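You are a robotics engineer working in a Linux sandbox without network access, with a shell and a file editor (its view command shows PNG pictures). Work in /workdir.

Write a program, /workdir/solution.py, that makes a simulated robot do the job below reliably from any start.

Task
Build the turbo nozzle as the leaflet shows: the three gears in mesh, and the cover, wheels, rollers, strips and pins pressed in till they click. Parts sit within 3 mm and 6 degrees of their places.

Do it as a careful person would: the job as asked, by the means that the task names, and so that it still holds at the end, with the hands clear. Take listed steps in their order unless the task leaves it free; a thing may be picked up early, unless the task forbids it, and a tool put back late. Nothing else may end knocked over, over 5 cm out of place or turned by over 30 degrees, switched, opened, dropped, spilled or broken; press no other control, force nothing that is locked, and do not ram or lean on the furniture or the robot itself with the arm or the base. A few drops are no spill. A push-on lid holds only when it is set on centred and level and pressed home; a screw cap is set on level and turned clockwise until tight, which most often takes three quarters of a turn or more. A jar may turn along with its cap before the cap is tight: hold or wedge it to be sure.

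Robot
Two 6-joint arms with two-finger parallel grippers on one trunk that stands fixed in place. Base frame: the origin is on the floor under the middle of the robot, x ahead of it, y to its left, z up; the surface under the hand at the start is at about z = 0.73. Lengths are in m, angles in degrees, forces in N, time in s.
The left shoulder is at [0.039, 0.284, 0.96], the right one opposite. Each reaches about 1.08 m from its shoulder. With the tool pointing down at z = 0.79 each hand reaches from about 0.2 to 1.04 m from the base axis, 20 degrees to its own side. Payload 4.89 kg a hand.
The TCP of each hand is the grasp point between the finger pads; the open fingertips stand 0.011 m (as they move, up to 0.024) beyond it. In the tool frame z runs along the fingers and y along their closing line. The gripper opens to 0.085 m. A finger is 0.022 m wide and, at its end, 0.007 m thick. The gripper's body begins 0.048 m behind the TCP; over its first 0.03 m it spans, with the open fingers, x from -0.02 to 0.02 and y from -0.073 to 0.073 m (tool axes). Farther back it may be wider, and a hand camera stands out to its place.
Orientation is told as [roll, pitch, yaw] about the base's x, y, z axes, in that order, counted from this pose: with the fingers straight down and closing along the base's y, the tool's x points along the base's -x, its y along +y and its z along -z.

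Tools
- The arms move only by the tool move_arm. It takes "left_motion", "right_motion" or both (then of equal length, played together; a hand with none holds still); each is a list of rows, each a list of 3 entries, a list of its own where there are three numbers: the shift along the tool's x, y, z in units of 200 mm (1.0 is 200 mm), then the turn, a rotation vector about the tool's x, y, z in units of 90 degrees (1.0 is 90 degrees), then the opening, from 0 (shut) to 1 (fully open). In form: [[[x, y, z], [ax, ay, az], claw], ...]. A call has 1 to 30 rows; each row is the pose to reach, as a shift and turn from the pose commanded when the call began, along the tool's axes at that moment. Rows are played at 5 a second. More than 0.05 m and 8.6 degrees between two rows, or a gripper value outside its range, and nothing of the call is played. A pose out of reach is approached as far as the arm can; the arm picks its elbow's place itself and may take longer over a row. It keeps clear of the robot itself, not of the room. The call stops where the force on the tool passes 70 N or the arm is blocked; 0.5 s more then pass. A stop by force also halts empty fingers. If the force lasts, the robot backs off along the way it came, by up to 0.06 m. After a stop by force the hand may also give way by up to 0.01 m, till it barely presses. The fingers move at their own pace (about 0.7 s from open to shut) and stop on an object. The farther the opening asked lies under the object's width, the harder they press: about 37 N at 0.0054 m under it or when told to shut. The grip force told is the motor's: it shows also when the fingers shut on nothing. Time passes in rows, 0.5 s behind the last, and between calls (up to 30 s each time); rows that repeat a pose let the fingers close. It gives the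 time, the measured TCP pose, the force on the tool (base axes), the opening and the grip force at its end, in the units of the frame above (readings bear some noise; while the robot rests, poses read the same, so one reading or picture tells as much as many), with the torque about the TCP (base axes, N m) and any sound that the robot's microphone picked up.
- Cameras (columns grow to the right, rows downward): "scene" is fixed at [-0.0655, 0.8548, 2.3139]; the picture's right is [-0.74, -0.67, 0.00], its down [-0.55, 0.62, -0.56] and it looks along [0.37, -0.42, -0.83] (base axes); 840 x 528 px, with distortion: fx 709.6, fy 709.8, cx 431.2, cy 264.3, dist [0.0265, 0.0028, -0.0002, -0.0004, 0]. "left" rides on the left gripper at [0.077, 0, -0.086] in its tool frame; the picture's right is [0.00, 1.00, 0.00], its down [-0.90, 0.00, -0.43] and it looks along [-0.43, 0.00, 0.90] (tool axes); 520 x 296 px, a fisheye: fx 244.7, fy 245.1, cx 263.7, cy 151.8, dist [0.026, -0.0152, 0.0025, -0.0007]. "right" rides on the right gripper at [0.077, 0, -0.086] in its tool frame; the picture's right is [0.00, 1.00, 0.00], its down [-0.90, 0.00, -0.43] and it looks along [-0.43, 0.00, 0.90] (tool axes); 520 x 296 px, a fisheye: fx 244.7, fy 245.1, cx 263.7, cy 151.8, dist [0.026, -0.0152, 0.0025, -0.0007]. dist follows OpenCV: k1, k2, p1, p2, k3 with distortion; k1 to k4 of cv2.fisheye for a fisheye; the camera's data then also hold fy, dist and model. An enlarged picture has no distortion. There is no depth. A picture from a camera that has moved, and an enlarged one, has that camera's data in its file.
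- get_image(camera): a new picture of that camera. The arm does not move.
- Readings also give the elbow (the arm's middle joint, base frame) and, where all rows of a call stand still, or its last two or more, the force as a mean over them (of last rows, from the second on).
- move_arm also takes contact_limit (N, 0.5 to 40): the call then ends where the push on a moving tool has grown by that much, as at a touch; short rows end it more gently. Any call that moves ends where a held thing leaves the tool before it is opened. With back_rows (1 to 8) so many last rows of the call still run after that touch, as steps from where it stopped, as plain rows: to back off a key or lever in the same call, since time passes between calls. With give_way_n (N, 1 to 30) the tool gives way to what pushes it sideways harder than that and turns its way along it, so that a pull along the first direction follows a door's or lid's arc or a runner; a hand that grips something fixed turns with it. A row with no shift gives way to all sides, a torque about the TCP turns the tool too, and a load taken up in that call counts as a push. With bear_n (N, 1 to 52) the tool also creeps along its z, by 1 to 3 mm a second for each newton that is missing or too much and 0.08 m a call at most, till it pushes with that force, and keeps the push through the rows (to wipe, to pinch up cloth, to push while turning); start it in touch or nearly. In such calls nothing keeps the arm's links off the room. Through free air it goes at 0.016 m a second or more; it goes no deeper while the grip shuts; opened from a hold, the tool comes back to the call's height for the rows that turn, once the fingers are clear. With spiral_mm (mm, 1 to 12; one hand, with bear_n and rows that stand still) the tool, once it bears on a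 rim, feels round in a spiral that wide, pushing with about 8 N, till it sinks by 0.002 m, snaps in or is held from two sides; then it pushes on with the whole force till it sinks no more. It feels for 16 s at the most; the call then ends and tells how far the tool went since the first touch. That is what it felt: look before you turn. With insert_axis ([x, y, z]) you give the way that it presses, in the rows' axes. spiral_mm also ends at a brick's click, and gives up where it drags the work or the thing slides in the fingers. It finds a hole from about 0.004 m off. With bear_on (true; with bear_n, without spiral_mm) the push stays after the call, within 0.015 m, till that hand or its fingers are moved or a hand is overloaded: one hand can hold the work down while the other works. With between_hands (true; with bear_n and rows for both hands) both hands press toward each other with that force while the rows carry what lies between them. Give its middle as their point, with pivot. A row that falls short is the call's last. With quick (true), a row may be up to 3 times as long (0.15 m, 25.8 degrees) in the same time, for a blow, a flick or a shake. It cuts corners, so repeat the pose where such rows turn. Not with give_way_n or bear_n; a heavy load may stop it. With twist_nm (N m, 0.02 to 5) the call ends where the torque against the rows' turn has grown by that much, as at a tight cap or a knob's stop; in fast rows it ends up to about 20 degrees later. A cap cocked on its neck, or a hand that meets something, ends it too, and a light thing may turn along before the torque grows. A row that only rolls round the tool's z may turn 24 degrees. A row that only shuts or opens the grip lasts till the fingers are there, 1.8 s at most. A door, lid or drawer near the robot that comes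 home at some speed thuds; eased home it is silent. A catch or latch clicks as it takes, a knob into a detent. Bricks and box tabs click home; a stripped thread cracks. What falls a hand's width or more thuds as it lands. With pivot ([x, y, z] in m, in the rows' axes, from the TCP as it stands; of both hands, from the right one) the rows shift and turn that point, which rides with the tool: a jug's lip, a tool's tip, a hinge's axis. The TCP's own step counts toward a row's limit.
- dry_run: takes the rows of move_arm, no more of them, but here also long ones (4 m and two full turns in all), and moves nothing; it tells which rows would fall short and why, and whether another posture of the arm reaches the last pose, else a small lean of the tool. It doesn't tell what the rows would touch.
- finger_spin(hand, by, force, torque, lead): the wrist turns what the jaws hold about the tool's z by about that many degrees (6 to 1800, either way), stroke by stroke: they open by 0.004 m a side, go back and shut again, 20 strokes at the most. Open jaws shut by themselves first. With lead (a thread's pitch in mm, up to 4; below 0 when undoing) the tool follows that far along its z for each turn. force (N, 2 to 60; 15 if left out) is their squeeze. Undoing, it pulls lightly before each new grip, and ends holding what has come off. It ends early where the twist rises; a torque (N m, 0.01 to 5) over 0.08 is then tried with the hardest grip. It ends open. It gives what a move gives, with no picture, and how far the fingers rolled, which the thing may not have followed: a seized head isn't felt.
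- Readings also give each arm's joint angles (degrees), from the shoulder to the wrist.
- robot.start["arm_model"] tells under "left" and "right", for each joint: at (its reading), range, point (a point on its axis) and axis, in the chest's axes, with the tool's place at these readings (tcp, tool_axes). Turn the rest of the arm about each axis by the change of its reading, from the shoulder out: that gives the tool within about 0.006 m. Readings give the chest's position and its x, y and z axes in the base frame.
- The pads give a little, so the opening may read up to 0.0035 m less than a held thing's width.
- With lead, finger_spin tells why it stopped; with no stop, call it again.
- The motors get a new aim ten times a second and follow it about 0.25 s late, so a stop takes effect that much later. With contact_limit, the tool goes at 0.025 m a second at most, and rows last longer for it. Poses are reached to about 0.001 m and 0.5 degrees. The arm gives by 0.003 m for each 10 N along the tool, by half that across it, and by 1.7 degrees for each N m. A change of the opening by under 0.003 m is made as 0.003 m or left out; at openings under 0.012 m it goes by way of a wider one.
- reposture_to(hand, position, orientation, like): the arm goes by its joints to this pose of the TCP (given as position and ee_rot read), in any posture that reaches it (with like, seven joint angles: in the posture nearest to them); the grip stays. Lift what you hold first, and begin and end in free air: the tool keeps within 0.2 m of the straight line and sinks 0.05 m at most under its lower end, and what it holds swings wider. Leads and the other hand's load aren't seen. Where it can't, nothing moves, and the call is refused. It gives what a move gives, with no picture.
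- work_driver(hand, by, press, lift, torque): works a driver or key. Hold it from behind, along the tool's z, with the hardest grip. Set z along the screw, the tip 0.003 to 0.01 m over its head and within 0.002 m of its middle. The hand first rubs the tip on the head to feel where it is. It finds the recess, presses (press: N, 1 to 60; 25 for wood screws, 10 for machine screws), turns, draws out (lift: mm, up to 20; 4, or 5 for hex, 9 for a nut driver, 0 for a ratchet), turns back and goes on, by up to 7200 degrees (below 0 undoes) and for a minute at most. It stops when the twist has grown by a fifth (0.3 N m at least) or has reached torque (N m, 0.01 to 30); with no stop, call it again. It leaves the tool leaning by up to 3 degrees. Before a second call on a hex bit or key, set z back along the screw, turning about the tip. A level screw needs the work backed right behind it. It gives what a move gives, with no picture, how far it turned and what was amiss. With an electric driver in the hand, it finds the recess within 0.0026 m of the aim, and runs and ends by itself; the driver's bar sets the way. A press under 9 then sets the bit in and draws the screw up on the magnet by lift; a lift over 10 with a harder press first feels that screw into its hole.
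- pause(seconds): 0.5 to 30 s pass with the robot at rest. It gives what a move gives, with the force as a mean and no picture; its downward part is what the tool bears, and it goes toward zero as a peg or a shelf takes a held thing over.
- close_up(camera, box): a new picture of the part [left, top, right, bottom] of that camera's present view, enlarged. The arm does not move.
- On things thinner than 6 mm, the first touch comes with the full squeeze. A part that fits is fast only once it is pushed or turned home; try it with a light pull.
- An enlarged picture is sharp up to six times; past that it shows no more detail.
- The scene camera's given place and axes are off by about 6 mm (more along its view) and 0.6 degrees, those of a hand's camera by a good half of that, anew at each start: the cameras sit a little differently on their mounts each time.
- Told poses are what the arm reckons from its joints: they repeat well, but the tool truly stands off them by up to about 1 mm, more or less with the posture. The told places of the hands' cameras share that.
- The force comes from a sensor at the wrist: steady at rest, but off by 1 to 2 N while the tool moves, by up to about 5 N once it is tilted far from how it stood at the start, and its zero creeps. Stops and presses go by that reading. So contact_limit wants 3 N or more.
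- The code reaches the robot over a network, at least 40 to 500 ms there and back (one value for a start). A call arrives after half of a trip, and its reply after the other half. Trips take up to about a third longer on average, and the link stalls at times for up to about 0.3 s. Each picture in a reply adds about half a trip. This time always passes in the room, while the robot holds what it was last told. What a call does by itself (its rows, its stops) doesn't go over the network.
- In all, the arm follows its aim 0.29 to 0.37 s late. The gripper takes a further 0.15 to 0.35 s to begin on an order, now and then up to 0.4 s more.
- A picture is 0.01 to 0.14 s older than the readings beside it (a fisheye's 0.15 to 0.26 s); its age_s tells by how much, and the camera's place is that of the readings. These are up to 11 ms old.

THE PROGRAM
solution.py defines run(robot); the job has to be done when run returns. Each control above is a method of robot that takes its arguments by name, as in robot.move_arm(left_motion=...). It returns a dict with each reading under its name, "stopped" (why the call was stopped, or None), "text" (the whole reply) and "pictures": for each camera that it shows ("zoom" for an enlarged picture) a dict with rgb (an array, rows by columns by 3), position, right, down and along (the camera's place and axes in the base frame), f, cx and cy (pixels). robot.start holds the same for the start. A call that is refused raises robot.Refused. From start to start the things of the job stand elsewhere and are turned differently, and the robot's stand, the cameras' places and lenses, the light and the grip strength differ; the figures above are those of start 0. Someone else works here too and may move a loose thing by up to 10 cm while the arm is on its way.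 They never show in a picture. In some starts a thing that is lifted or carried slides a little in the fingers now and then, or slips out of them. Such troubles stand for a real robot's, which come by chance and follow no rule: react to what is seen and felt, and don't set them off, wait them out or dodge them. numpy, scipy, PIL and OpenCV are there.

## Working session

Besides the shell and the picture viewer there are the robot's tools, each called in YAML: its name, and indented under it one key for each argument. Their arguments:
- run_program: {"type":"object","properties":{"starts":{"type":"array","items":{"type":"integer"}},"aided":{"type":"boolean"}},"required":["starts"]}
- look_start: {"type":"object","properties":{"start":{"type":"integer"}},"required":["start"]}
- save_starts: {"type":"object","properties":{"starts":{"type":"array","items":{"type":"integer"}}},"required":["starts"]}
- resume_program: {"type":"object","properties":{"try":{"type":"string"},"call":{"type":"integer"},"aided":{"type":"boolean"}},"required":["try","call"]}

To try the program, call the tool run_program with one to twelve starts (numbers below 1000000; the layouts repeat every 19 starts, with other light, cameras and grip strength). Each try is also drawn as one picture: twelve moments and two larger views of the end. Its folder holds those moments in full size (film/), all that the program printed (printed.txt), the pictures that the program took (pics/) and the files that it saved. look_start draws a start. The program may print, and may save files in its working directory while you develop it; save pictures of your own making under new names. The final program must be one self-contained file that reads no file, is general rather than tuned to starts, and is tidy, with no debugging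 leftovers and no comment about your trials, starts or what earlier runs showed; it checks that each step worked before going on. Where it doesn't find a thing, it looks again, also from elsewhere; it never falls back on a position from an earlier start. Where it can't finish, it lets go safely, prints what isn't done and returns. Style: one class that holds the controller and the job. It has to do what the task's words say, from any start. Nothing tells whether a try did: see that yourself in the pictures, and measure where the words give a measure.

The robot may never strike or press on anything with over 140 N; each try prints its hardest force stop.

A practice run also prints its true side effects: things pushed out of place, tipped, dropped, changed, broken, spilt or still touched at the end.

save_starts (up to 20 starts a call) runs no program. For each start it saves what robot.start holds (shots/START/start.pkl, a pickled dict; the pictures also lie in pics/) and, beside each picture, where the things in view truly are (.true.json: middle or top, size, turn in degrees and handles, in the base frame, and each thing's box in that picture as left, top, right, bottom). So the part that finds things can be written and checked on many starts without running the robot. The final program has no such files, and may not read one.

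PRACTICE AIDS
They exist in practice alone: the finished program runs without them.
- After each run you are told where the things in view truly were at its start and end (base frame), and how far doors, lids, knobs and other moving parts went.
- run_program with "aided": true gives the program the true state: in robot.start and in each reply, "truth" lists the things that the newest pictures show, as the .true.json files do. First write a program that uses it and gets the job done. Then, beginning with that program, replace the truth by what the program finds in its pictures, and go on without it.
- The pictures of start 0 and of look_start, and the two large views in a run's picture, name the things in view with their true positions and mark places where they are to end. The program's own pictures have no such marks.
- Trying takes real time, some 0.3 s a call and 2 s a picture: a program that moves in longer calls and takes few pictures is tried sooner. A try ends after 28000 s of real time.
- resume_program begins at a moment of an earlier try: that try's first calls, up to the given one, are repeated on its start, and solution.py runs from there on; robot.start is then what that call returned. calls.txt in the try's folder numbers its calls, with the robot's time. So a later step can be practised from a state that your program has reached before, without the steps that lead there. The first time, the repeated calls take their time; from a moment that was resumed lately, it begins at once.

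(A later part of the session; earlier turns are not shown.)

```bash
cd /workdir; sed -n 900,1400p solution.py
```

```text
def best_of(findings):
    return max(findings, key=lambda thing: thing.score)


def identify(kind, views, pixel, reach):
    """The best pose for a part of a kind near a pixel of the first view."""
    starts = guesses(views[0], kind, pixel, reach, resting_rotations(kind.name), 5 if len(views) > 1 else 2)
    if len(views) == 1:
        return best_of(fitted(kind, T, views) for T in starts)
    best = best_of(fitted(kind, T, views) for T in starts[:2] + [deepened(kind, T, views) for T in starts])
    lean = min(15.0, 500 / kind.radius)
    starts = [nudged(best.T, np.r_[0, 0, 0, lean * axis]) for axis in (X, -X, Y, -Y, 0 * Z)]
    starts += [best.T @ shift(0, slip, 0) for slip in (-8, -4, 4, 8) if kind.radius > 35]
    return best_of([best] + [fitted(kind, T, views) for T in starts])


def blobs(view, kind, free):
    """The pixels around which the kind's main paint gathers, the densest first."""
    size = kind.radius / 2.5
    paint = view.paints['whitish' if by_outline(view, kind) else kind.paints[0]]
    density = cv2.GaussianBlur((paint & free).astype(np.float32), (0, 0), size * view.scale, borderType=cv2.BORDER_CONSTANT)
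    span = 2 * int(size * view.scale) + 1
    peaks = np.argwhere((density >= cv2.dilate(density, np.ones((span, span)))) & (density > 1.3 / size))
    peaks = sorted(peaks, key=lambda peak: -density[tuple(peak)])[:9 if view.sought is kind else 5]
    return [(peak[::-1] + 0.5) * SHRINK - 0.5 for peak in peaks]


def footprint(thing):
    return cv2.convexHull(carry(thing.T, thing.kind.model.corners)[:, :2].astype(np.float32))


def gap_between(first, second):
    """How far two findings lie apart, as seen from above."""
    outlines = [footprint(first), footprint(second)]
    return min(-cv2.pointPolygonTest(outline, corner.tolist(), True)
               for outline, other in (outlines, outlines[::-1]) for corner in other[:, 0])


def overlap(first, second):
    """Whether two findings claim the same room, as seen from above."""
    outlines = [footprint(first), footprint(second)]
    shared = cv2.intersectConvexConvex(*outlines)[0]
    return shared > 0.45 * min(cv2.contourArea(outline) for outline in outlines)


def search(view, kinds):
    """All parts of some kinds that show in a view."""
    found, free = [], ~view.blocked
    for kind in sorted(kinds, key=lambda kind: (kind.paints[0] in ('black', 'white'), -kind.radius)):
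        for pixel in blobs(view, kind, free):
            thing = identify(kind, [view], pixel, 6 + kind.radius / 4)
            if thing.score > LIKELY and thing.paint > 0.25:
                found.append(thing)
            if thing.score > SURE:
                free = free & (grown(stencil(view, kind.model.solids, thing.T), 2) == 0)
    return found


def edge_at_opening(views, T):
    """How clearly an edge shows where the cover, in a pose, is open and has none; middling if no view tells."""
    points, signs = along(1, np.arange(-42.0, 42, 1.5), -26, -16.4), []
    for view in views:
        eye = unit((carry(inverse(T), view.camera[:3, 3]) - points[0])[::2])
        if eye.min() < 0 and np.abs(eye).min() > 0.11:
            reach = max(1.5 * pixels_per_mm(view, T[:3, 3]), 2)
            offsets, clear = edge_offsets(view, *drawn_lines(view, T, points, Y), reach)
            signs.append(np.mean(clear * np.exp(-0.5 * ((offsets - np.median(offsets)) / 1.5) ** 2)))
    return np.mean(signs or [0.45])


def leaflet_end(view, grey, side):
    """How far the leaflet reaches to one side, or None if its end doesn't show."""
    ys = side * np.arange(100.0, 330, 3)
    points = np.stack([along(1, ys, LEAFLET_FOOT + LEAFLET_SLOPE * h, TABLE_LEVEL + h) for h in (12, 30, 50, 70)])
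    pixels = project(view, points)
    tint = cv2.remap(tints(view), ((pixels + 0.5) / SHRINK - 0.5).astype(np.float32), None, cv2.INTER_LINEAR)
    votes = np.where(tint[..., 1] - grey[1] > 0.6 * WOOD[1], 1, -1) * in_picture(view, pixels)
    tally = np.cumsum(votes.sum(0))
    end = np.argmax(tally)
    return ys[end] if min(tally[end], tally[end] - tally[-1]) > 10 else None


def dark_tray(view, blocked, height):
    """Rough poses for the housing: the largest dark patch in a view from above."""
    light = tints(view)[..., 2]
    dark = (light < np.percentile(light[~blocked], 70) - 0.6) & ~blocked
    dark = cv2.morphologyEx(dark.astype(np.uint8), cv2.MORPH_CLOSE, np.ones((5, 5)))
    dark = cv2.morphologyEx(dark, cv2.MORPH_OPEN, np.ones((21, 21)))
    count, labels, stats, _ = cv2.connectedComponentsWithStats(dark)
    if count < 2:
        return []
    spots = on_level(view, small_pixels(view)[labels == 1 + np.argmax(stats[1:, 4])], height + 10)[:, :2]
    middle, (length, width), yaw = cv2.minAreaRect(spots.astype(np.float32))
    yaw = (yaw + 90 * (length > width) + 90) % 180 - 90
    return [pose(spin(Z, yaw + off), (*middle, height)) @ shift(-21, 0, 0) for off in (0, -4, 4, -8, 8)]


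# ---------------------------------------------------------------- planning grips (housing's frame)

CELL, MAP_REACH, TALLEST = 0.5, 190, 52.0
MARGINS, MARGIN_COSTS = (0.6, 1.3, 2.5, 4.5), (np.inf, 5.0, 1.8, 0.6, 0.0)
HOVER, RELEASE_GAP, PUSH_LENGTH = 32.0, 4.0, 36.0
SAFE_GROUND = box((-200, 300), (-450, 500), (-200, 200))  # well inside the table's edges


def relief(placed, middle):
    """Height maps of the scene around a spot, one for each margin; placed lists (solids, pose, growth)."""
    corner = middle[:2] - MAP_REACH
    ticks = np.arange(0, 2 * MAP_REACH, CELL)
    grid = np.stack(np.meshgrid(corner[0] + ticks, corner[1] + ticks, indexing='ij'), -1).astype(np.float32)
    top = level_at(grid).astype(np.float32)
    for solids, T, growth in placed:
        for solid in solids:
            spots = carry(T, solid.corners)[:, :2] - corner
            span = [(spots.min(0) - growth) / CELL, (spots.max(0) + growth) / CELL + 2]
            low, high = np.clip(span, 0, len(ticks)).astype(int)
            window = np.s_[low[0]:high[0], low[1]:high[1]]
            normals = solid.normals @ T[:3, :3].T
            rise = np.where(np.abs(normals[:, 2]) < 1e-4, 1e-4, normals[:, 2])
            heights = (solid.offsets + growth + normals @ T[:3, 3] - grid[window] @ normals[:, :2].T) / rise
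            roof, floor = heights[..., rise > 0].min(-1), heights[..., rise < 0].max(-1)
            top[window] = np.where(roof >= floor, np.maximum(top[window], roof), top[window])
    maps = []
    for margin in MARGINS:
        size = 2 * int(round(margin / CELL)) + 1
        level = cv2.dilate(top, cv2.getStructuringElement(cv2.MORPH_ELLIPSE, (size, size))) + min(margin, 0.5 * margin + 0.7)
        maps.append(np.pad(level, 1, constant_values=TALLEST))
    return Record(corner=corner - 1.5 * CELL, maps=np.stack(maps).reshape(len(MARGINS), -1), size=len(ticks) + 2)


def skin(solids, spacing):
    """Points spread over the surfaces of some solids."""
    points = []
    for solid in solids:
        for a, b, c in solid.corners[ConvexHull(solid.corners).simplices]:
            count = int(max(np.linalg.norm(b - a), np.linalg.norm(c - a), np.linalg.norm(c - b)) / spacing) + 1
            u, v = (w.reshape(-1, 1) / count for w in np.triu_indices(count + 1))
            points.append(a + v * (b - a) + u * (c - b))
    points = np.vstack([solid.corners for solid in solids] + points)
    return points[np.sort(np.unique(np.floor(points / spacing), axis=0, return_index=True)[1])]


@lru_cache(maxsize=None)
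def hand_points(opening):
    """Points on the gripper: those near the fingertips, and the rest."""
    linkage, tip = linkage_solids(opening), fingertip(opening)
    fingers = np.vstack([skin(pad_solids(opening)[2:], 2.5), skin([linkage[0], linkage[2]], 4.0)])
    pads = np.vstack([solid.corners for solid in pad_solids(opening)])
    near = np.vstack([pads, fingers[fingers[:, 2] > tip - 14]])
    far = np.vstack([fingers[fingers[:, 2] <= tip - 14][::2], skin([linkage[1], linkage[3]], 10), skin(linkage[4:7], 12),
                     skin(linkage[7:], 45)])
    return near.astype(np.float32), far.astype(np.float32)


@lru_cache(maxsize=None)
def hand_corners(opening):
    corners = np.vstack([solid.corners for solid in pad_solids(opening) + linkage_solids(opening)])
    return corners[ConvexHull(corners).vertices]


def placed_points(poses, points):
    return points @ poses[..., :3, :3].swapaxes(-1, -2).astype(np.float32) + poses[..., None, :3, 3].astype(np.float32)


def cells_under(ground, points):
    cells = np.clip(((points[..., :2] - ground.corner) / CELL).astype(np.int32), 0, ground.size - 1)
    return cells[..., 0] * ground.size + cells[..., 1]


def margins_kept(ground, poses, points):
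    """For each tool pose, how many of the margins the points keep from the scene."""
    world = placed_points(poses, points)
    cells = cells_under(ground, world)
    return sum((world[..., 2] > level[cells]).all(-1).astype(int) for level in ground.maps)


def room_to_spare(arm, poses, leaflet, opening=40):
    """How far, at tool poses, the arm stays from the end of its reach, the leaflet, the walls and the table."""
    stance = posture(arm, arm.frame @ poses)
    links = carry(inverse(arm.frame), stance.links)
    hand = placed_points(poses, hand_points(opening)[1][::4])
    gaps = [stance.spare, links[..., 2].min(-1) - 125]
    for points, margin in ((links, 70), (hand, 8)):
        walls = np.minimum(BACK_WALL - points[..., 0], points[..., 1] - SIDE_WALL)
        gaps.append(np.minimum(depth_outside(leaflet, points), walls).min(-1) - margin)
    return np.min(gaps, 0)


@lru_cache(maxsize=None)
def grips_for(name):
    """All tool poses (in the part's frame) that hold a kind of part, with their widths and how poor each is."""
    kind = KINDS[name]
    body = skin(kind.model.solids, 2.0)
    poses, widths, costs = [], [], []
    for hold in kind.holds:
        closing, middle = np.eye(3)[hold.axis], hold.contact.mean(0)
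        wider = body[np.abs((body - middle) @ closing) > hold.width / 2 + 0.4]
        wider = wider[np.abs((wider - middle) @ closing) < hold.width / 2 + 14]
        for angle in [0] if kind.turned and hold.axis == 1 else np.arange(0, 360, 7.5):
            ahead = spin(closing, angle) @ (-Z if hold.axis < 2 else X)
            across = np.cross(closing, ahead)
            first = np.min((hold.contact - middle) @ ahead)
            for depth in first + np.array([3.5, 4.5, 5.5, 6.5, 8, 10, 12, 15, 19]):
                for offset in (0, -3, 3, -6, 6, -9, 9):
                    tip = middle + depth * ahead + offset * across
                    inside = [pad_margin((tip - points) @ ahead, (points - tip) @ across)
                              for points in (hold.contact, wider)]
                    bite, touching = inside[0].max(), hold.contact[inside[0] > 0.5]
                    palm = body[((tip - body) @ ahead > 55) & (np.abs((body - tip) @ across) < 22)]
                    if bite < 2.5 or np.any(inside[1] > -1.2) or len(palm):
                        continue
                    spread = np.sqrt(touching.var(0).sum())
                    cost = 0.25 * max(6 - bite, 0) ** 2 + 0.6 * max(4.5 - spread, 0) + (offset / 9) ** 2
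                    for s in (1, -1):
                        poses.append(pose(np.c_[s * across, s * closing, ahead], tip - fingertip(hold.width) * ahead))
                        widths.append(hold.width)
                        costs.append(cost + hold.cost)
    return Record(poses=np.array(poses), widths=np.array(widths), costs=np.array(costs))


def pad_margin(behind, sideways):
    """How far points lie inside the outline of a pad, given their distances behind its tip and beside its middle."""
    edge = 11 - np.abs(sideways)
    return np.minimum(np.minimum(behind, edge), (behind + edge - 3) / np.sqrt(2))


def levelled(kind, T):
    """A turned part's pose, rolled about its axis so that its x lies level."""
    if not kind.turned:
        return T
    level = unit(np.cross(T[:3, 1], Z)) if abs(T[2, 1]) < 0.999 else unit(np.cross(T[:3, 1], np.cross(X, T[:3, 1])))
    return pose(np.c_[level, T[:3, 1], np.cross(level, T[:3, 1])], T[:3, 3])


def look_alikes(kind, T):
    """All poses in which the part fills the same room as in pose T."""
    rolls = np.arange(0, 360, 7.5) if kind.turned else [0]
    return np.array([levelled(kind, T) @ pose(twin @ spin(Y, roll)) for twin in kind.twins for roll in rolls])


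def rolled_like(kind, T, other):
    """A turned part's pose, rolled about its axis to come nearest to another pose."""
    return T @ turn(Y, rotvec(inverse(T) @ other)[1]) if kind.turned else T


def misplacement(kind, T, other):
    """How far any point of a part lies between two of its poses; a turned part may roll."""
    corners = kind.model.corners
    return np.linalg.norm(carry(rolled_like(kind, T, other), corners) - carry(other, corners), axis=1).max()


def lean_costs(tools, weight):
    """A cost for tool poses that lean, most of all when one finger lies over the other."""
    tilt = np.degrees(np.arccos(np.clip(-tools[..., 2, 2], -1, 1)))
    slope = np.degrees(np.arcsin(np.abs(tools[..., 2, 1]).clip(0, 1)))
    return np.where((tilt < 62) & (slope < 42), weight * (tilt / 30) ** 2 + (slope / 14) ** 2, np.inf)


def stance_costs(arm, site, tools, width):
    """The costs of tool poses at a site where the jaws close on or let go of a width, and the opening for each."""
    best, openings = np.full(len(tools), np.inf), np.zeros(len(tools))
    corners = placed_points(tools, hand_corners(round(width)))
    live = np.flatnonzero(corners[..., 2].min(-1) > TABLE_LEVEL + 0.5)
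    kept = margins_kept(site.ground, tools[live], hand_points(round(width))[0])
    live, kept = live[kept > 0], kept[kept > 0]
    spare = np.minimum(*(room_to_spare(arm, tools[live] @ shift(0, 0, -back), site.leaflet) for back in (0, HOVER + 20)))
    live, kept, spare = live[spare > 0], kept[spare > 0], spare[spare > 0]
    stance = posture(arm, arm.frame @ tools[live])
    extra = (stance.angles[:, 3] / 170) ** 2 + np.maximum(1 - spare / 25, 0)
    for failed in site.failed:
        alike = np.abs(np.sum(tools[live, :3, 1:3] * failed[:3, 1:3], 1)).min(-1) > np.cos(np.radians(12))
        extra = extra + 4 * (alike & (np.linalg.norm(tools[live, :3, 3] - failed[:3, 3], axis=1) < 14))
    for gap, gap_cost in site.gaps:
        opening = round(min(width + gap, FULL_OPENING))
        near, far = (margins_kept(site.ground, tools[live], points) for points in hand_points(opening))
        costs = np.take(MARGIN_COSTS, np.minimum(np.minimum(kept, near), np.take((0, 0, 1, 2, 4), far))) + gap_cost + extra
        better = costs < best[live]
        best[live[better]], openings[live[better]] = costs[better], opening
    return best, openings


def clear_at(arm, site, tool, width):
    """Whether the hand fits at a site in a pose that was not planned; the fingertips may just graze."""
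    tools = np.array([shift(offset) @ tool for offset in 1.2 * np.array([Z, Z + X, Z - X, Z + Y, Z - Y])])
    return np.isfinite(stance_costs(arm, site, tools, width)[0] + lean_costs(tools, 0.0)).any()


def plan_transfer(arm, kind, source, target, ceiling=40.0):
    """The best grip that takes a part from one site to another: its cost, its width and, for both sites, the
    part's pose, the tool's pose and the opening. None if there is no such grip."""
    grips = grips_for(kind.name)
    sites = (target, source)
    leans = []
    for site in sites:
        rows = np.einsum('sj,gjk->gsk', site.poses[:, 2, :3], grips.poses[:, :3, :3])
        leans.append(lean_costs(np.broadcast_to(rows[..., None, :], rows.shape[:2] + (3, 3)), site.weight) + site.costs)
    bounds = grips.costs + leans[0].min(1) + leans[1].min(1)
    order = np.argsort(bounds, kind='stable')
    best = None
    for start in range(0, len(order), 60):
        chunk = order[start:start + 60]
        chunk = chunk[bounds[chunk] < ceiling - 0.3]
        for width in np.unique(grips.widths[chunk]):
            batch, totals, ends = chunk[grips.widths[chunk] == width], bounds.copy(), []
            for site, lean in zip(sites, leans):
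                extra = lean[batch] - lean[batch].min(1, keepdims=True)
                rows, columns = np.nonzero(extra < np.minimum(ceiling - totals[batch], 6)[:, None])
                costs, openings = np.full(extra.shape, np.inf), np.zeros(extra.shape)
                costs[rows, columns], openings[rows, columns] = \
                    stance_costs(arm, site, site.poses[columns] @ grips.poses[batch[rows]], width)
                chosen = np.argmin(costs + extra, 1)
                totals[batch] += (costs + extra)[np.arange(len(batch)), chosen]
                ends.append((site.poses[chosen], openings[np.arange(len(batch)), chosen]))
            i = np.argmin(totals[batch])
            if totals[batch[i]] < ceiling:
                ceiling, grip = totals[batch[i]], grips.poses[batch[i]]
                put, take = (Record(part=parts[i], tool=parts[i] @ grip, opening=openings[i]) for parts, openings in ends)
                best = Record(arm=arm, cost=ceiling, grip=grip, width=width, take=take, put=put, site=target, final=False)
    return best


def site_of(poses, placed, leaflet, taking, costs=0.0, failed=()):
    """Where a part lies or is to lie, with the scene around it and the tool poses that did not work there."""
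    gaps = ((12, 0.0), (8, 0.5), (5, 1.5)) if taking else ((7, 0.0), (RELEASE_GAP, 0.5))
    return Record(poses=poses, ground=relief(placed, poses[0, :3, 3]), leaflet=leaflet, gaps=gaps, costs=costs,
                  weight=1.0 if taking else 1.3, failed=failed)


def free_spots(placed, leaflet, near, side):
    """Roomy spots on the board or the table for setting a part down, the best first."""
    xs, ys = np.arange(-190.0, 200, 10), side * np.arange(-40.0, 500 if side > 0 else 380, 10)
    spots = np.stack(np.meshgrid(xs, ys, [0.0]), -1).reshape(-1, 3)
    room = np.abs(depth_outside(box(BOARD_X, BOARD_Y, (-200, 200)), spots)) + 12
    room = np.minimum(room, depth_outside(leaflet, spots) - 30)
    for solids, T, _ in placed:
        outlines = [solid.corners for solid in solids] if len(solids) < 100 else [np.vstack([s.corners for s in solids])]
        for corners in outlines:
            low, high = (end(carry(T, corners)[:, :2], 0) for end in (np.min, np.max))
            room = np.minimum(room, np.linalg.norm(spots[:, :2] - np.clip(spots[:, :2], low, high), axis=1))
    merit = np.minimum(room, 75) - 0.06 * np.linalg.norm(spots[:, :2] - near[:2], axis=1) - 12 * ~on_board(spots)
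    chosen = []
    for spot in spots[np.argsort(-merit)][:400]:
        if len(chosen) < 3 and all(np.linalg.norm(spot - other) > 70 for other in chosen):
            chosen.append(spot)
    return chosen


def set_down_site(kind, spot, placed, leaflet, side):
    """The ways to leave a part at a spot; those from which it is easily built in cost least. A part on its side is
    best taken again with its top toward the arm's own side, where the hand has room to lean."""
    poses, costs = [], []
    for rank, stand in enumerate(kind.stands):
        for yaw in range(-180, 180, 30):
            for roll in (0, 180) if kind.turned else (0,):
                poses.append(resting_pose(kind, spin(Z, yaw) @ stand @ spin(Y, roll), spot))
                costs.append(10 * rank + 3 * (1 - side * poses[-1][1, 2]) if rank else 0.4 * abs(np.sin(np.radians(yaw))))
    return site_of(np.array(poses), placed, leaflet, False, np.array(costs))


def plan_push(arm, thing, placed, leaflet, failed):
    """The tool poses between which the shut fingertips push a part toward open ground; None if they can't."""
    middle, body = carry(thing.T, thing.kind.middle), carry(thing.T, skin(thing.kind.model.solids, 2.0))
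    placed, low, high = placed + [([leaflet], np.eye(4), 0.0)], body[:, 2].min(), body[:, 2].max()
    before, after = (site_of(thing.T[None], placed + part, leaflet, True, failed=failed)
                     for part in ([(thing.kind.model.solids, thing.T, 1.0)], []))
    before.gaps = after.gaps = ((0, 0.0),)
    heights = after.ground.maps[0]
    crowding = cv2.GaussianBlur(np.clip(heights - low - 2, 0, 20).reshape(after.ground.size, -1), (0, 0), 15 / CELL).ravel()
    strokes, costs = [], []
    for heading in range(0, 360, 15):
        ahead, aside = spin(Z, heading)[:, :2].T
        swept = body + np.arange(4, PUSH_LENGTH, 3)[:, None, None] * ahead
        outside = depth_outside(SAFE_GROUND, np.array([middle, middle + PUSH_LENGTH * ahead]))
        barred = np.any(swept[..., 2] + 3 < heights[cells_under(after.ground, swept)])
        if barred or outside[1] > max(outside[0] - PUSH_LENGTH / 2, 0):
            continue
        for level in np.linspace(min(low + 5, high - 3), high - 3, 4):
            met = body[(body[:, 2] > level + 1) & (np.abs((body - middle) @ aside) < 6)]
            for yaw, lean in product((0, 90, 180, 270), (0, -20, 20, -40, 40)) if len(met) else ():
                tip = np.r_[middle[:2], level] + np.min((met - middle) @ ahead) * ahead
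                T = pose(spin(Z, heading + yaw) @ spin(Y, lean) @ DOWN, tip) @ shift(0, 0, -fingertip(0))
                strokes.append([shift(way * ahead) @ T for way in np.linspace(-24, PUSH_LENGTH - 8, 6)])
                costs.append(3 * crowding[cells_under(after.ground, swept[-1])].mean() + 2 * (level - low) / (high - low))
    if not strokes:
        return None
    strokes = np.array(strokes)
    stances = [stance_costs(arm, after if i else before, strokes[:, i], 0)[0] for i in range(6)]
    costs = costs + np.max(stances, 0) + lean_costs(strokes[:, 0], 1.0)
    return strokes[np.argmin(costs), [0, -1]] if np.isfinite(costs.min()) else None


# ---------------------------------------------------------------- the controller and the job

SAFE_LEVEL, WORK_AREA = 66.0, (620, 0, 742)
PUSHES, AWKWARD = (24, 32, 40), 30.0
PROBES = [(0, 0), (0, 0.8), (0, -0.8), (1.3, 0), (-1.3, 0), (0, 1.8), (0, -1.8)]
WIGGLE = [(0, 1.4), (0, 1.4), (0, -1.4), (0, -1.4), (1.4, 0), (1.4, 0), (-1.4, 0), (-1.4, 0), (0, 0), (0, 0), (0, 0)]
STEEP, ASLANT = (12, 22, 32, 0, 42), (36, 28, 0, -12)
SURVEY = [(200, 130), (200, 400), (-70, 400), (-70, 130)]
WIDER_SURVEY = [(190, 265), (20, 265), (300, 380), (-200, 110), (-200, 380), (60, 520)]
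RIVALS = {'bearing block': 'idler gear', 'idler gear': 'bearing block', 'bristle strip': 'wheel', 'wheel': 'bristle strip'}


class NozzleBuilder:
    """Builds the turbo nozzle. Poses are kept in the housing's frame, which each arm finds with its own camera."""

    def __init__(self, robot):
        self.robot, self.state = robot, robot.start
        chest = 1000 * np.array(robot.start['chest position'])
        self.arms = []
        for name, side in (('left', 1), ('right', -1)):
            lens = robot.start['pictures'][name]
            arm = Record(name=name, side=side, base=chest + 1000 * np.array(robot.start['arm_model'][name]['point'][0]),
                         lens=Record(f=lens['f'], centre=np.array([lens['cx'], lens['cy']]), size=lens['rgb'].shape[1::-1]),
                         frame=shift(WORK_AREA), fix=np.eye(4), grey=np.zeros(2), opening=FULL_OPENING, held=None,
                         parked=False, idle_force=0.0, calm=1)
            arm.mount, arm.ordered = inverse(self.tool(arm)) @ self.told_camera(arm, lens), self.tool(arm)
            self.arms.append(arm)
        self.leaflet = leaflet_solid((-300, 300))
        self.loose, self.built, self.leads, self.failed, self.missed = [], [], [], [], []
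        self.clicked = False

    # ------------------------------------------------------------ moving

    def tool(self, arm):
        R = Rotation.from_euler('xyz', self.state[arm.name + '_ee_rot'], degrees=True).as_matrix() @ DOWN
        return inverse(arm.frame) @ pose(R, 1000 * np.array(self.state[arm.name + '_position']))

    def width(self, arm):
        return 1000 * self.state[arm.name + '_gripper_width']

    def force(self, arm):
        return np.array(self.state.get(arm.name + '_mean force', self.state[arm.name + '_contact_force']))

    def play(self, arm, poses, **options):
        """Move through poses; False if something stopped the arm."""
        for first in range(0, len(poses), 28):
            back, part = inverse(arm.ordered), poses[first:first + 28]
            rows = [[((back @ T)[:3, 3] / 200).tolist(), (rotvec(back @ T) / 90).tolist(), arm.opening / FULL_OPENING]
                    for T in part]
            try:
                self.state = self.robot.move_arm(**{arm.name + '_motion': rows}, **options)
            except self.robot.Refused as error:
                return False
            self.clicked |= bool(re.search('heard.*(snap|click)', self.state['text']))
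            self.track(arm, part[-1], bool(self.state['stopped']) or 'bear_n' in options)
            if self.state['stopped']:
                return False
        return True

    def track(self, arm, goal, touched):
        """Rows count from the pose last commanded. That is unknown after a touch; later the readings, which scatter
        round it, are averaged."""
        miss = difference(goal, self.tool(arm))
        arm.calm = 0 if touched else 1 if np.abs(miss).max() > 1.5 else min(arm.calm + 1, 4)
        arm.ordered = nudged(goal, miss / max(arm.calm, 1))

    def glide(self, arm, goal, step=10.0, **options):
        """A straight move in rows of at most so many mm."""
        return self.play(arm, line_of_poses(self.tool(arm), goal, step, 4.0), **options)

    def descend(self, arm, goal, step, limit):
        """Go by feel from above a pose to it, and take out the sideways error on the first few mm."""
        over = shift(0, 0, max(self.tool(arm)[2, 3] - goal[2, 3] - step, 0)) @ goal
        poses = line_of_poses(self.tool(arm), over, 1.5 * step, 4.0) + line_of_poses(over, goal, step)
        return self.play(arm, poses, contact_limit=limit)

    def bear(self, arm, newtons, offsets=[(0, 0)] * 3, **options):
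        """Push straight down with a force, which stays on afterward, while the tool passes some sideways offsets."""
        poses = [shift(*offset, 0) @ arm.ordered for offset in offsets for _ in range(2)]
        return self.play(arm, poses, bear_n=float(np.clip(newtons + arm.idle_force, 1, 52)),
                         insert_axis=(-arm.ordered[2, :3]).tolist(), **options)

    def set_jaws(self, arm, opening):
        arm.opening = float(np.clip(opening, 0, FULL_OPENING))
        self.play(arm, [arm.ordered] * 2)

    def raised(self, arm, T):
        """A tool pose, lifted if need be so that the hand and its load pass over everything on the table."""
        points = hand_corners(round(max(arm.opening, arm.held.width if arm.held else 0)))
        if arm.held:
            points = np.vstack([points, carry(inverse(arm.held.grip), arm.held.kind.model.corners)])
        return shift(0, 0, max(0.0, SAFE_LEVEL - carry(T, points)[:, 2].min())) @ T

    def route(self, arm, start, goal):
        """Closely spaced poses that lead from over one pose to over another, clear of the leaflet."""
        first, last = (posture(arm, arm.frame @ T).angles for T in (start, goal))
        ends = [self.raised(arm, T)[:3, 3] for T in (start, goal)]
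        options = []
        for limit, rise in ((np.inf, 0), (150, 0), (60, 0), (150, 100), (0, 60)):
            stops = np.array([ends[0]] + [(min(end[0], limit), end[1], end[2] + rise) for end in ends] + [ends[1]])
            covered = np.r_[0, np.cumsum(np.linalg.norm(np.diff(stops, axis=0), axis=1) + 1e-3)]
            path = []
            for t in np.linspace(0, 1, int(max(np.abs(last - first).sum() / 1.2, covered[-1] / 6)) + 3):
                R = arm.frame[:3, :3].T @ tool_rotation(first + t * (last - first))
                path.append(self.raised(arm, pose(R, [np.interp(t * covered[-1], covered, c) for c in stops.T])))
            room = room_to_spare(arm, np.array(path), self.leaflet)
            if arm.held:
                load = placed_points(np.array(path) @ inverse(arm.held.grip), arm.held.kind.model.corners[::4])
                room = np.minimum(room, depth_outside(self.leaflet, load).min(-1) - 5)
            if room.min() >= min(0, room[0], room[-1]) - 1:
```

```bash
cd /workdir; sed -n 1400,1949p solution.py | head -c 29500
```

```text
            if room.min() >= min(0, room[0], room[-1]) - 1:
                return path
            options.append((room.min(), path))
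        return max(options, key=lambda option: option[0])[1]

    def travel(self, arm, goal):
        """Go up, across and, by feel, down to a pose."""
        for other in self.arms:
            if other is not arm and not other.parked:
                self.park(other)
        arm.parked = False
        return self.cross(arm, goal)

    def cross(self, arm, goal):
        start = self.tool(arm)
        path = self.route(arm, start, goal)
        rise = eased([start] + line_of_poses(start, path[0], 1.0), 25) if path[0][2, 3] > start[2, 3] + 2 else []
        if not self.play(arm, rise + eased(path) + [path[-1]]):
            return False
        if path[-1][2, 3] > goal[2, 3] + 1 and not self.glide(arm, goal, 5.0, contact_limit=6):
            return False
        arm.idle_force = self.force(arm)[2]
        return True

    def park(self, arm):
        self.cross(arm, inverse(arm.frame) @ pose(DOWN, (430, arm.side * 480, 1080)))
        arm.parked = True

    # ------------------------------------------------------------ looking

    @staticmethod
    def told_camera(arm, picture):
        u, _, vt = np.linalg.svd(np.array([picture['right'], picture['down'], picture['along']], float).T)
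        return inverse(arm.frame) @ pose(u @ vt, 1000 * np.array(picture['position']))

    def shoot(self, arm, target, radius):
        """An enlarged picture of what lies within a radius of a point."""
        tool = self.tool(arm)
        q = carry(inverse(tool @ arm.mount), np.array(target, float))
        half = np.clip(arm.lens.f * np.arctan(radius / np.linalg.norm(q)), 43, min(arm.lens.size) / 2 - 1)
        middle = arm.lens.centre + arm.lens.f * unit(q[:2]) * np.arctan2(np.hypot(*q[:2]), q[2])
        middle = np.clip(middle, half, np.array(arm.lens.size) - half)
        box_ = [int(v) for v in np.r_[middle - half, middle + half]]
        picture = self.robot.close_up(camera=arm.name, box=box_)['pictures']['zoom']
        opening = round(arm.held.width if arm.held else self.width(arm))
        hand = screen(pad_solids(opening) + linkage_solids(opening)[:4])
        axes = (tool @ arm.fix @ inverse(tool) @ self.told_camera(arm, picture))[:3, :3]
        camera = pose(axes, (tool @ arm.mount)[:3, 3])
        view = make_view(picture['rgb'], picture['f'], (picture['cx'], picture['cy']), camera, [(hand, tool, 0.5)])
        view.tool, view.opening = tool, self.width(arm)
        return view

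    def painted(self, arm, view, sought, inside):
        """Mark in a view the paints of whatever is not the leaflet, the hand, a built-in part or, unless its inside
        is searched, the housing. Where a white part is sought, the sole with its white rails is left out too."""
        view.screens += [(thing.kind.model, thing.T, 0.0) for thing in self.built] + [(HOUSING, np.eye(4), 0.0)]
        view.sought, pixels = sought, small_pixels(view)
        table = on_level(view, pixels[1::3, 1::3], TABLE_LEVEL)
        sheet = hidden(screen([self.leaflet]), table.reshape(-1, 3), view.camera[:3, 3]).reshape(table.shape[:2])
        blocked = cv2.resize(sheet.astype(np.uint8), pixels.shape[1::-1], interpolation=cv2.INTER_NEAREST)
        for model, T, _ in view.screens[:-1] if inside else view.screens:
            blocked |= stencil(view, model.solids, T)
        for sole in self.wanted(KINDS['sole']) if by_outline(view, sought) else []:
            blocked |= stencil(view, sole.kind.model.solids, sole.T)
        return paint_view(view, arm.grey, grown(blocked, 2) > 0)

    def viewpoints(self, arm, target, distance, slants, offsets=(0,), headings=(0, -30, 30)):
        """Tool poses, side by side, from which the camera sees a point; empty if the arm can't get there."""
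        for heading in headings:
            for slant in slants:
                R = spin(Z, arm.side * heading) @ spin(Y, 12 - slant) @ DOWN
                T = pose(R, np.array(target) - distance * R @ spin(Y, -12) @ Z - R @ arm.mount[:3, 3])
                poses = np.array([self.raised(arm, T @ shift(0, offset, 0)) for offset in offsets])
                if room_to_spare(arm, poses, self.leaflet).min() > 0:
                    return list(poses)
        return []

    def look(self, arm, target, distance, radius, slants, **options):
        views = []
        for T in self.viewpoints(arm, target, distance, slants, **options):
            self.travel(arm, T)
            views.append(self.shoot(arm, target, radius))
        return views

    def calibrate(self, arm):
        """Find how the camera truly sits on the hand, from pictures of the fingertips."""
        for spot in ((-20, 400), (60, 300), (120, 400)):
            for T in self.viewpoints(arm, (spot[0], arm.side * spot[1], 0), 440, (0, 10, 20, 30)):
                self.travel(arm, T)
            views = []
            for opening, radius in ((25, 34), (50, 45), (85, 62)):
                self.set_jaws(arm, opening)
                view = self.shoot(arm, self.tool(arm)[:3, 3], radius)
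                view.camera = inverse(view.tool) @ view.camera
                view.screens = [(screen(linkage_solids(opening)), np.eye(4), 0.0)]
                views.append(view)
            T, share = camera_offset(views)
            if share > 0.55:
                arm.fix, arm.mount = inverse(T), inverse(T) @ arm.mount
                return True
        return False

    def find_housing(self, arm):
        """Set the arm's frame on the housing and learn the board's grey."""
        for spot in ((30, 0, 0), (30, 200, 0), (30, -200, 0), (-100, 0, 0), (160, 0, 0)):
            for top in self.look(arm, spot, 470, 260, (0, 10, 20)):
                fingers = grown(stencil(top, top.screens[0][0].solids, top.tool), 3) > 0
                fits = [refine(HOUSING, slide(HOUSING, T, top, 25), [top], (5, 3, 2, 1), (10, 10, 3, 0.3, 0.3, 10))
                        for T in dark_tray(top, fingers, 0.0)]
                rough = max(fits, key=lambda fit: fit.share, default=None)
                if rough is None or rough.share < 0.35:
                    continue
                views = self.look(arm, carry(rough.T, np.array([20.0, 0, 20])), 260, 100, (10, 20, 30), offsets=(-60, 60))
                fit = refine(HOUSING, rough.T, views + [top], (3, 2, 1, 0.6, 0.4))
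                if views and fit.share > 0.4:
                    T = pose(spin(Z, rotvec(fit.T)[2]), fit.T[:3, 3])
                    floor = carry(inverse(T), on_level(top, small_pixels(top), T[2, 3]))
                    bare = on_board(floor, -8) & ((np.abs(floor[..., 1]) > 160) | (floor[..., 0] > 115)) & ~fingers
                    board = tints(top)[bare]
                    arm.grey = np.median(board[board[:, 2] <= max(GLARE.mean(), np.percentile(board[:, 2], 15))], 0)[:2]
                    arm.frame, arm.ordered = arm.frame @ T, inverse(T) @ arm.ordered
                    return True
        return False

    def scan(self, arm, spot, sought=None, inside=False):
        """Look for loose parts around a spot; inside tells whether to search the housing too."""
        for view in self.look(arm, (*spot, 0), 460, 178, (0, 10, 20, 30, 40) if spot[0] < 100 else (15, 25, 35, 45)):
            end = leaflet_end(view, arm.grey, arm.side) if (spot[0], abs(spot[1])) == SURVEY[0] and not sought else None
            if end is not None:
                self.leaflet = leaflet_solid(sorted((end, end - arm.side * LEAFLET_WIDTH)))
            found = search(self.painted(arm, view, sought, inside), [kind for kind in KINDS.values() if self.missing(kind)])
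            self.note(found)

    def note(self, findings):
        """Merge findings into the list of loose parts. Of two in one place the better stays, but a long part isn't
        given up for a small one."""
        kept = []
        for thing in sorted(self.loose + findings, key=lambda thing: -thing.score - thing.close):
            rivals = [other for other in kept if other.kind.radius > 0.4 * thing.kind.radius]
            if not any(overlap(thing, other) and not (thing.close and other.close) for other in rivals):
                kept.append(thing)
        self.loose = kept

    def missing(self, kind):
        return len(kind.places) - sum(thing.kind is kind for thing in self.built)

    def wanted(self, kind):
        """The likeliest loose parts of a kind, as many as are still to be built in."""
        alike = [thing for thing in self.loose if thing.kind is kind]
        return sorted(alike, key=lambda thing: -thing.score - thing.close)[:self.missing(kind)]

    def find(self, kind):
        """A loose part of a kind, closely seen; one that has fallen into the housing comes first. What isn't where it
        was is sought nearby, all over the table and in the housing, and then once more with close looks from another
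        side. An unclear finding that the fingers twice couldn't take may be no such part, and is left for that round."""
        doubted = [thing for thing in self.missed if thing.score < SURE and self.misses(thing) > 1]
        for slants, dismissed in ((STEEP, doubted), (ASLANT, [])):
            spots = [(x, side * y) for x, y in SURVEY for side in (1, -1)] + [(20, 0)]
            spots += [(x, side * y) for x, y in WIDER_SURVEY for side in (1, -1)]
            while self.wanted(kind) or self.leads or spots:
                if self.leads or spots and len(self.wanted(kind)) < self.missing(kind):
                    spot = self.leads.pop() if self.leads else spots.pop(0)
                    self.scan(self.arm_for(spot), spot, kind, in_housing(spot, 25))
                    continue
                guess = max(self.wanted(kind), key=lambda thing: in_housing(thing.T[:3, 3]))
                self.forget(guess)
                if any(overlap(guess, other) for other in dismissed):
                    continue
                thing = self.inspect(self.arm_for(guess.T[:3, 3]), guess, slants)
                if thing and thing.kind is kind:
                    return thing
                dismissed.append(guess)
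                if guess.close or guess.score > SURE:
                    self.leads.append(guess.T[:2, 3])
        return None

    def forget(self, thing):
        self.loose = [other for other in self.loose if other is not thing]

    def misses(self, thing):
        return sum(overlap(thing, other) for other in self.missed)

    def arm_for(self, point):
        return self.arms[0] if point[1] > 0 else self.arms[1]

    def look_closely(self, arm, kind, middle, slants=STEEP):
        """Views of a part from two sides; among the housing's long ribs it takes a third, from aslant."""
        distance, radius = 200 + 1.2 * max(0, kind.radius - 30), max(60, kind.radius + 25)
        views = self.look(arm, middle, distance, radius, slants, offsets=(-0.27 * distance, 0.27 * distance))
        if in_housing(middle):
            views += self.look(arm, middle, distance, radius, (38, 46) if slants == STEEP else (5, 12))
        return views

    def inspect(self, arm, thing, slants=STEEP):
        """Look closely from two sides where a part is thought to be; what is truly there takes its place in the list."""
        kind, middle = thing.kind, carry(thing.T, thing.kind.middle)
        views = [self.painted(arm, view, kind, in_housing(middle)) for view in self.look_closely(arm, kind, middle, slants)]
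        self.forget(thing)
        if not views:
            return None
        found = self.recognise(thing, views)
        if found.score < LIKELY:
            return None
        if found.kind.name in ('sole', 'cover'):
            found.T = self.right_way_round(arm, found, views)
        for other in [other for other in self.in_the_way() if not other.close and gap_between(other, found) < 30]:
            if all(in_picture(view, project(view, carry(other.T, other.kind.middle)), 40) for view in views):
                beside = self.recognise(other, views)
                if beside.score > LIKELY + 0.15 and not overlap(beside, found):
                    self.forget(other)
                    self.note([beside])
        self.note([found])
        return found

    def recognise(self, thing, views):
        """What shows in some views where a part is thought to be: that part or one that looks much like it."""
        kind, pixel = thing.kind, project(views[0], carry(thing.T, thing.kind.middle))
        found = best_of([identify(kind, views, pixel, 12 + kind.radius / 6), fitted(kind, thing.T, views)])
        if found.score < SURE and kind.name in RIVALS and self.missing(KINDS[RIVALS[kind.name]]):
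            for view in views:
                view.sought = KINDS[RIVALS[kind.name]]
            found = best_of([found, identify(views[0].sought, views, pixel, 15)])
        return found

    def right_way_round(self, arm, thing, seen):
        """The long sides of the sole, and of the clear cover, differ only in their walls, which show from aslant."""
        kind, poses = thing.kind, [thing.T, thing.T @ turn(Z, 180)]
        middle, heading = carry(thing.T, kind.middle), np.degrees(np.arctan2(thing.T[1, 1], thing.T[0, 1])) % 180
        if kind.name == 'sole':
            views = self.look(arm, middle, 220, 80, (30, 38, 46), headings=(arm.side * (heading - 90),))
            signs = [refine(kind.model, T, views, (2, 1.2, 0.7), (1,) * 6).even_share for T in poses]
        else:
            poses += [T @ turn(X, 180) for T in poses]
            headings = [arm.side * way for way in sorted(heading + np.array([-360, -180, 0, 180]), key=abs)]
            views = self.look(arm, middle, 220, 70, (12, 0, 24, 36), offsets=(-95, 95), headings=headings)
            signs = [0.05 * T[2, 2] - edge_at_opening(seen + views, T) for T in poses]
        return poses[np.argmax(signs)]

    def in_the_way(self):
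        """The loose parts to reckon with: the likeliest of each kind, and whatever else showed clearly."""
        likeliest = [thing for kind in KINDS.values() for thing in self.wanted(kind)]
        return [thing for thing in self.loose if thing.score > SURE or any(thing is other for other in likeliest)]

    # ------------------------------------------------------------ planning

    def scene(self, without=None, graze=0.0):
        """Everything that the hand has to keep clear of, or may graze by so many mm."""
        placed = [(HOUSING.solids, np.eye(4), 0.0), (HOLDERS.solids, np.eye(4), 0.2)]
        placed += [(thing.kind.model.solids, thing.T, thing.kind.fringe) for thing in self.built]
        placed += [(thing.kind.model.solids, thing.T, thing.kind.fringe + (0.3 if thing.close else 1.5))
                   for thing in self.in_the_way() if thing is not without]
        return [(solids, T, growth - graze) for solids, T, growth in placed]

    def plan_straight(self, thing, place):
        """How to take a part straight to its place: with the arm on its side or, near the middle, with the other."""
        kind, placed, spot = thing.kind, self.scene(thing), thing.T[:3, 3]
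        source = site_of(look_alikes(kind, thing.T), placed, self.leaflet, True, failed=self.failed)
        target = site_of(look_alikes(kind, place), placed, self.leaflet, False, failed=self.failed)
        for arm in [self.arm_for(spot)] + [self.arm_for(-spot)] * int(abs(spot[1]) < 200):
            plan = plan_transfer(arm, kind, source, target, 13)
            if plan:
                plan.final = True
                return plan
        return None

    def plan_aside(self, thing, place=None, graze=0.0):
        """How to take a part to a spot where it can be taken anew, at best one from which it gets to its place."""
        kind, placed, arm = thing.kind, self.scene(thing), self.arm_for(thing.T[:3, 3])
        source = site_of(look_alikes(kind, thing.T), self.scene(thing, graze), self.leaflet, True, failed=self.failed)
        best = None
        for side in (arm.side, -arm.side):
            for spot in free_spots(self.scene(), self.leaflet, thing.T[:3, 3], side):
                target = set_down_site(kind, spot, placed, self.leaflet, side)
                plan = plan_transfer(arm, kind, source, target, best.cost - 1.5 if best else 40)
                if plan and place is not None:
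                    before, thing.T = thing.T, plan.put.part
                    plan.cost += 0 if self.plan_straight(thing, place) else 12
                    thing.T = before
                if plan and (best is None or plan.cost < best.cost):
                    best = plan
                if best and best.cost < 12:
                    return best
        return best

    # ------------------------------------------------------------ handling

    def grip(self, arm, kind, plan):
        """Shut the fingers on a part as planned, after a last look at it from just before the grip."""
        arm.opening = plan.take.opening
        if not self.travel(arm, plan.take.tool @ shift(0, 0, -HOVER)):
            return False
        view = self.shoot(arm, carry(plan.take.part, kind.middle), min(kind.radius + 15, 75))
        view.screens.append((HOUSING, np.eye(4), 0.0))
        fit = relocate(kind.model, plan.take.part, [view], belief((1.2, 1.2, 0.5, 1.5, 1.5, 2.0)), (2, 4, 9))
        if fit.share < 0.48:
            return False
        goal = fit.T @ plan.grip
        way = line_of_poses(goal @ shift(0, 0, 4 - HOVER), goal, 3.5)
        if not self.play(arm, way + [goal], contact_limit=5) and np.linalg.norm(difference(goal, self.tool(arm))[:3]) > 2.2:
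            self.glide(arm, goal @ shift(0, 0, -HOVER))
            return False
        self.set_jaws(arm, 0)
        miss = inverse(goal) @ self.tool(arm)
        grip = plan.grip @ shift(miss[0, 3], 0, miss[2, 3]) @ turn(Y, rotvec(miss)[1])
        arm.held = Record(kind=kind, grip=grip, width=plan.width, taken=goal)
        if not (self.holding(arm) and -2.5 < self.width(arm) - plan.width < 2.0):
            self.let_go(arm, plan.take.opening)
        return arm.held is not None

    def lift(self, arm):
        lifted = self.glide(arm, shift(0, 0, 18) @ self.tool(arm), 5.0) and self.holding(arm)
        return lifted and self.see_held(arm, self.shoot_held(arm)) is not None

    def holding(self, arm):
        return arm.held is not None and self.width(arm) > 2.0

    def let_go(self, arm, opening):
        arm.opening, arm.held, tool = opening, None, arm.ordered
        self.play(arm, [tool] * 2 + [tool @ shift(0, 0, -back * HOVER) for back in (0.06, 0.2, 0.45, 0.75, 1)])

    def shoot_held(self, arm):
        kind = arm.held.kind
        return self.shoot(arm, carry(self.tool(arm) @ inverse(arm.held.grip), kind.middle), min(kind.radius + 15, 75))

    def see_held(self, arm, view, bumped=False):
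        """Measure how the part sits between the fingers and return its pose; None if it doesn't show there.
        It slides mostly downward; after a bump, or if the jaws have shut further, it has likely slid or turned."""
        held, closing = arm.held, view.tool[:3, 1]
        across = unit(np.cross(closing, Z))
        axes = np.c_[across, closing, np.cross(across, closing)]
        model, expected = held.kind.model, view.tool @ inverse(held.grip)
        fit = relocate(model, expected, [view], belief((0.6, 0.4, 1.5, 1, 1.5, 1), axes), (1.5,))
        if abs(view.opening - held.width) > 4:
            held.width, bumped = view.opening, True
        if bumped or fit.share < 0.75:
            turns = [angle * closing for angle in (-28, -14, -6, 6, 14, 28)]
            slipped = relocate(model, expected, [view], belief((1.5, 0.4, 4, 1, 8, 1), axes), (4, 12), turns)
            fit = slipped if slipped.share > fit.share + (0.03 if bumped else 0.13) else fit
        if fit.share < 0.38:
            return None
        held.grip = inverse(fit.T) @ view.tool
        return fit.T

    def housing_in(self, views, kind, T):
        """Where the housing shows around a part: it can shift in its fences, and the arm's reckoning is a little off."""
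        for view in views:
            view.screens += [(kind.model, T, 1.0), (FENCES, np.eye(4), 0.0)]
            view.screens += [(thing.kind.model, thing.T, -0.9) for thing in self.built]
        fit = relocate(TRAY, np.eye(4), views, belief((2, 2, 0.6, 0.1, 0.1, 0.3)), (2, 5))
        return fit.T

    def aim(self, arm, plan, bumped):
        """From over its place, the tool's pose that seats the held part; None if the hold won't do."""
        kind = arm.held.kind
        view = self.shoot(arm, carry(plan.put.part, kind.middle) + 0.5 * HOVER * Z, np.clip(kind.radius + 25, 50, 90))
        seen = self.see_held(arm, view, bumped)
        if seen is None:
            return None
        frame = self.housing_in([view], kind, seen)
        goal = rolled_like(kind, plan.put.part, seen) @ arm.held.grip
        if not clear_at(arm, plan.site, goal, arm.held.width):
            return None
        return frame @ goal

    def lower(self, arm, goal, feel):
        """Lower the held part toward its place. Where it sticks, lean on it, wiggle it and, if told to, feel round in a
        spiral. True if it has gone in."""
        def height():
            return self.tool(arm)[2, 3] - goal[2, 3]

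        kind = arm.held.kind
        if self.descend(arm, shift(kind.sidestep, 0, kind.entered + 4) @ goal, 2.0, 5):
            self.descend(arm, shift(0, 0, -2) @ goal, 1.5, 5)
        for newtons, options in [(9, {}), (6, {'offsets': WIGGLE})] + [(9, {'spiral_mm': 4})] * feel:
            if height() > kind.entered and self.holding(arm) and not self.clicked:
                self.bear(arm, newtons, **options)
        astray = np.linalg.norm(self.tool(arm)[:2, 3] - goal[:2, 3]) > 5
        return self.holding(arm) and (self.clicked or height() < kind.entered and not astray)

    def push_home(self, arm):
        """Push ever harder till the click is heard."""
        for newtons in PUSHES:
            if not self.clicked:
                self.bear(arm, newtons)
        return self.clicked

    def ease(self, arm):
        """Take the push off the part."""
        if self.force(arm)[2] - arm.idle_force > 4:
            self.bear(arm, 1)

    def sits(self, arm, kind, target):
        """Whether pictures show a part in its place. If they don't, or it has yet to click, it is noted as loose there."""
        middle, radius = carry(target, kind.middle), np.clip(kind.radius + 25, 50, 90)
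        for closely in (False, True):
            views = self.look_closely(arm, kind, middle) if closely else [self.shoot(arm, middle, radius)]
            if not views:
                break
            frame = self.housing_in(views, kind, target)
            for view in views:
                view.screens.append((TRAY, frame, -0.5))
            fit = relocate(kind.model, frame @ target, views, belief((0.7, 0.7, 3, 3, 3, 2)), (2, 6))
            off = misplacement(kind, frame @ target, fit.T)
            if fit.share > 0.6 and off < 2.5 and not kind.clicks:
                return True
        self.note([Record(kind=kind, T=inverse(frame) @ fit.T, score=2.0, close=True)])
        return False

    def insert(self, arm, plan):
        """Build in the held part, trying a little to each side if it doesn't go in at once. A hold with which it
        twice goes in but doesn't click is given up."""
        kind, entries, self.clicked = arm.held.kind, 0, False
        probes = PROBES if self.travel(arm, shift(0, 0, HOVER) @ plan.put.tool) else []
        for attempt, offset in enumerate(probes):
            goal = self.aim(arm, plan, attempt > 0) if self.holding(arm) and entries < 2 else None
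            if goal is None:
                break
            entered = self.lower(arm, shift(*offset, 0) @ goal, kind.name == 'lock pin' or attempt > 4)
            seated = entered and (not kind.clicks or self.push_home(arm))
            entries += entered
            self.ease(arm)
            if not seated:
                self.glide(arm, shift(0, 0, goal[2, 3] + HOVER - self.tool(arm)[2, 3]) @ self.tool(arm), 4.0)
            if seated or not self.holding(arm):
                self.let_go(arm, plan.put.opening)
                return kind.clicks and self.clicked or self.sits(arm, kind, plan.put.part)
        self.failed.append(plan.put.tool)
        return False

    def set_down(self, arm, target, opening):
        """Put the held part down in a pose."""
        kind = arm.held.kind
        if not (self.travel(arm, shift(0, 0, 14) @ target @ arm.held.grip) and self.holding(arm)):
            return
        view = self.shoot_held(arm)
        seen = self.see_held(arm, view)
        target = target if seen is None else rolled_like(kind, target, seen)
        self.descend(arm, shift(0, 0, -4) @ target @ arm.held.grip, 1.5, 3)
        self.let_go(arm, opening)
        self.note([Record(kind=kind, T=target, score=2.0, close=True)])

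    def free_hand(self, arm):
        """Lay aside a part that can't go where it should, or note where it left the fingers."""
        self.set_jaws(arm, 0)
        if self.holding(arm):
            held = arm.held
            R = (held.taken @ inverse(held.grip))[:3, :3]
            spots = free_spots(self.scene(), self.leaflet, held.taken[:3, 3], arm.side)
            targets = [resting_pose(held.kind, R, spot) for spot in spots]
            target = max(targets, key=lambda T: min(room_to_spare(arm, (T @ held.grip)[None], self.leaflet)[0], 10))
            self.set_down(arm, target, min(held.width + 10, FULL_OPENING))
        if arm.held:
            self.leads.append(self.tool(arm)[:2, 3])
            self.let_go(arm, min(arm.held.width + 10, FULL_OPENING))

    def transfer(self, thing, plan):
        """Carry out a plan; True if it has built the part in."""
        arm, done = plan.arm, False
        if not self.grip(arm, thing.kind, plan):
            self.failed.append(plan.take.tool)
            self.missed.append(thing)
            return False
        self.forget(thing)
        if self.lift(arm):
            if plan.final:
                done = self.insert(arm, plan)
            else:
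                self.set_down(arm, plan.put.part, plan.put.opening)
        if arm.held:
            self.free_hand(arm)
        return done

    # ------------------------------------------------------------ the job

    def make_room(self, thing):
        """Move away a neighbour that keeps the fingers from a part."""
        others = [other for other in self.in_the_way() if other is not thing and gap_between(other, thing) < 25]
        for other in sorted(others, key=lambda other: gap_between(other, thing)):
            other = self.inspect(self.arm_for(other.T[:3, 3]), other)
            plan = other and self.plan_aside(other)
            if plan:
                self.transfer(other, plan)
                return True
        return False

    def push_free(self, thing):
        """Push a part that the fingers can't take gently out into the open; False if there is no way to."""
        arm = self.arm_for(thing.T[:3, 3])
        stroke = plan_push(arm, thing, self.scene(thing), self.leaflet, self.failed)
        if stroke is None:
            return False
        arm.opening = 0.0
        if self.travel(arm, stroke[0]):
            self.glide(arm, stroke[1], 3.0, contact_limit=5)
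        self.let_go(arm, 0.0)
        self.failed.append(stroke[0])
        self.leads.append(stroke[1][:2, 3])
        self.forget(thing)
        return True

    def build_in(self, kind, place):
        """Find a part and bring it to its place, by way of a free spot if need be; True once it is built in."""
        pushes = 0
        for _ in range(14):
            thing = self.find(kind)
            if thing is None:
                return False
            plan = self.plan_straight(thing, place) or self.plan_aside(thing, place)
            if (plan is None or plan.cost > AWKWARD or self.misses(thing)) and self.make_room(thing):
                continue
            if (plan is None or self.misses(thing) > 2) and pushes < 4 and self.push_free(thing):
                pushes += 1
                continue
            plan = plan or self.plan_aside(thing, graze=1.8)
            if plan is None:
                thing.score = LIKELY
                self.missed.append(thing)
            elif self.transfer(thing, plan):
                return True
        return False

    def prepare(self):
        """Each arm checks its camera, finds the housing and looks over its side of the table. The large parts, which
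        the hands have to keep clear of, must be known from the outset."""
        for arm in self.arms[::-1]:
            if not (self.calibrate(arm) and self.find_housing(arm)):
                return False
            for x, y in SURVEY:
                self.scan(arm, (x, arm.side * y))
        return all(self.wanted(kind) or self.find(kind) for kind in KINDS.values() if kind.radius > 50)

    def run(self):
        steps = [(kind, place) for kind in KINDS.values() for place in kind.places]
        if self.prepare():
            for kind, place in steps:
                if not self.build_in(kind, place):
                    break
                self.built.append(Record(kind=kind, T=place))
                self.failed, self.missed, self.leads = [], [], []
                self.loose = [thing for thing in self.loose if self.missing(thing.kind)]
        for arm in self.arms:
            if not arm.parked:
                self.park(
```

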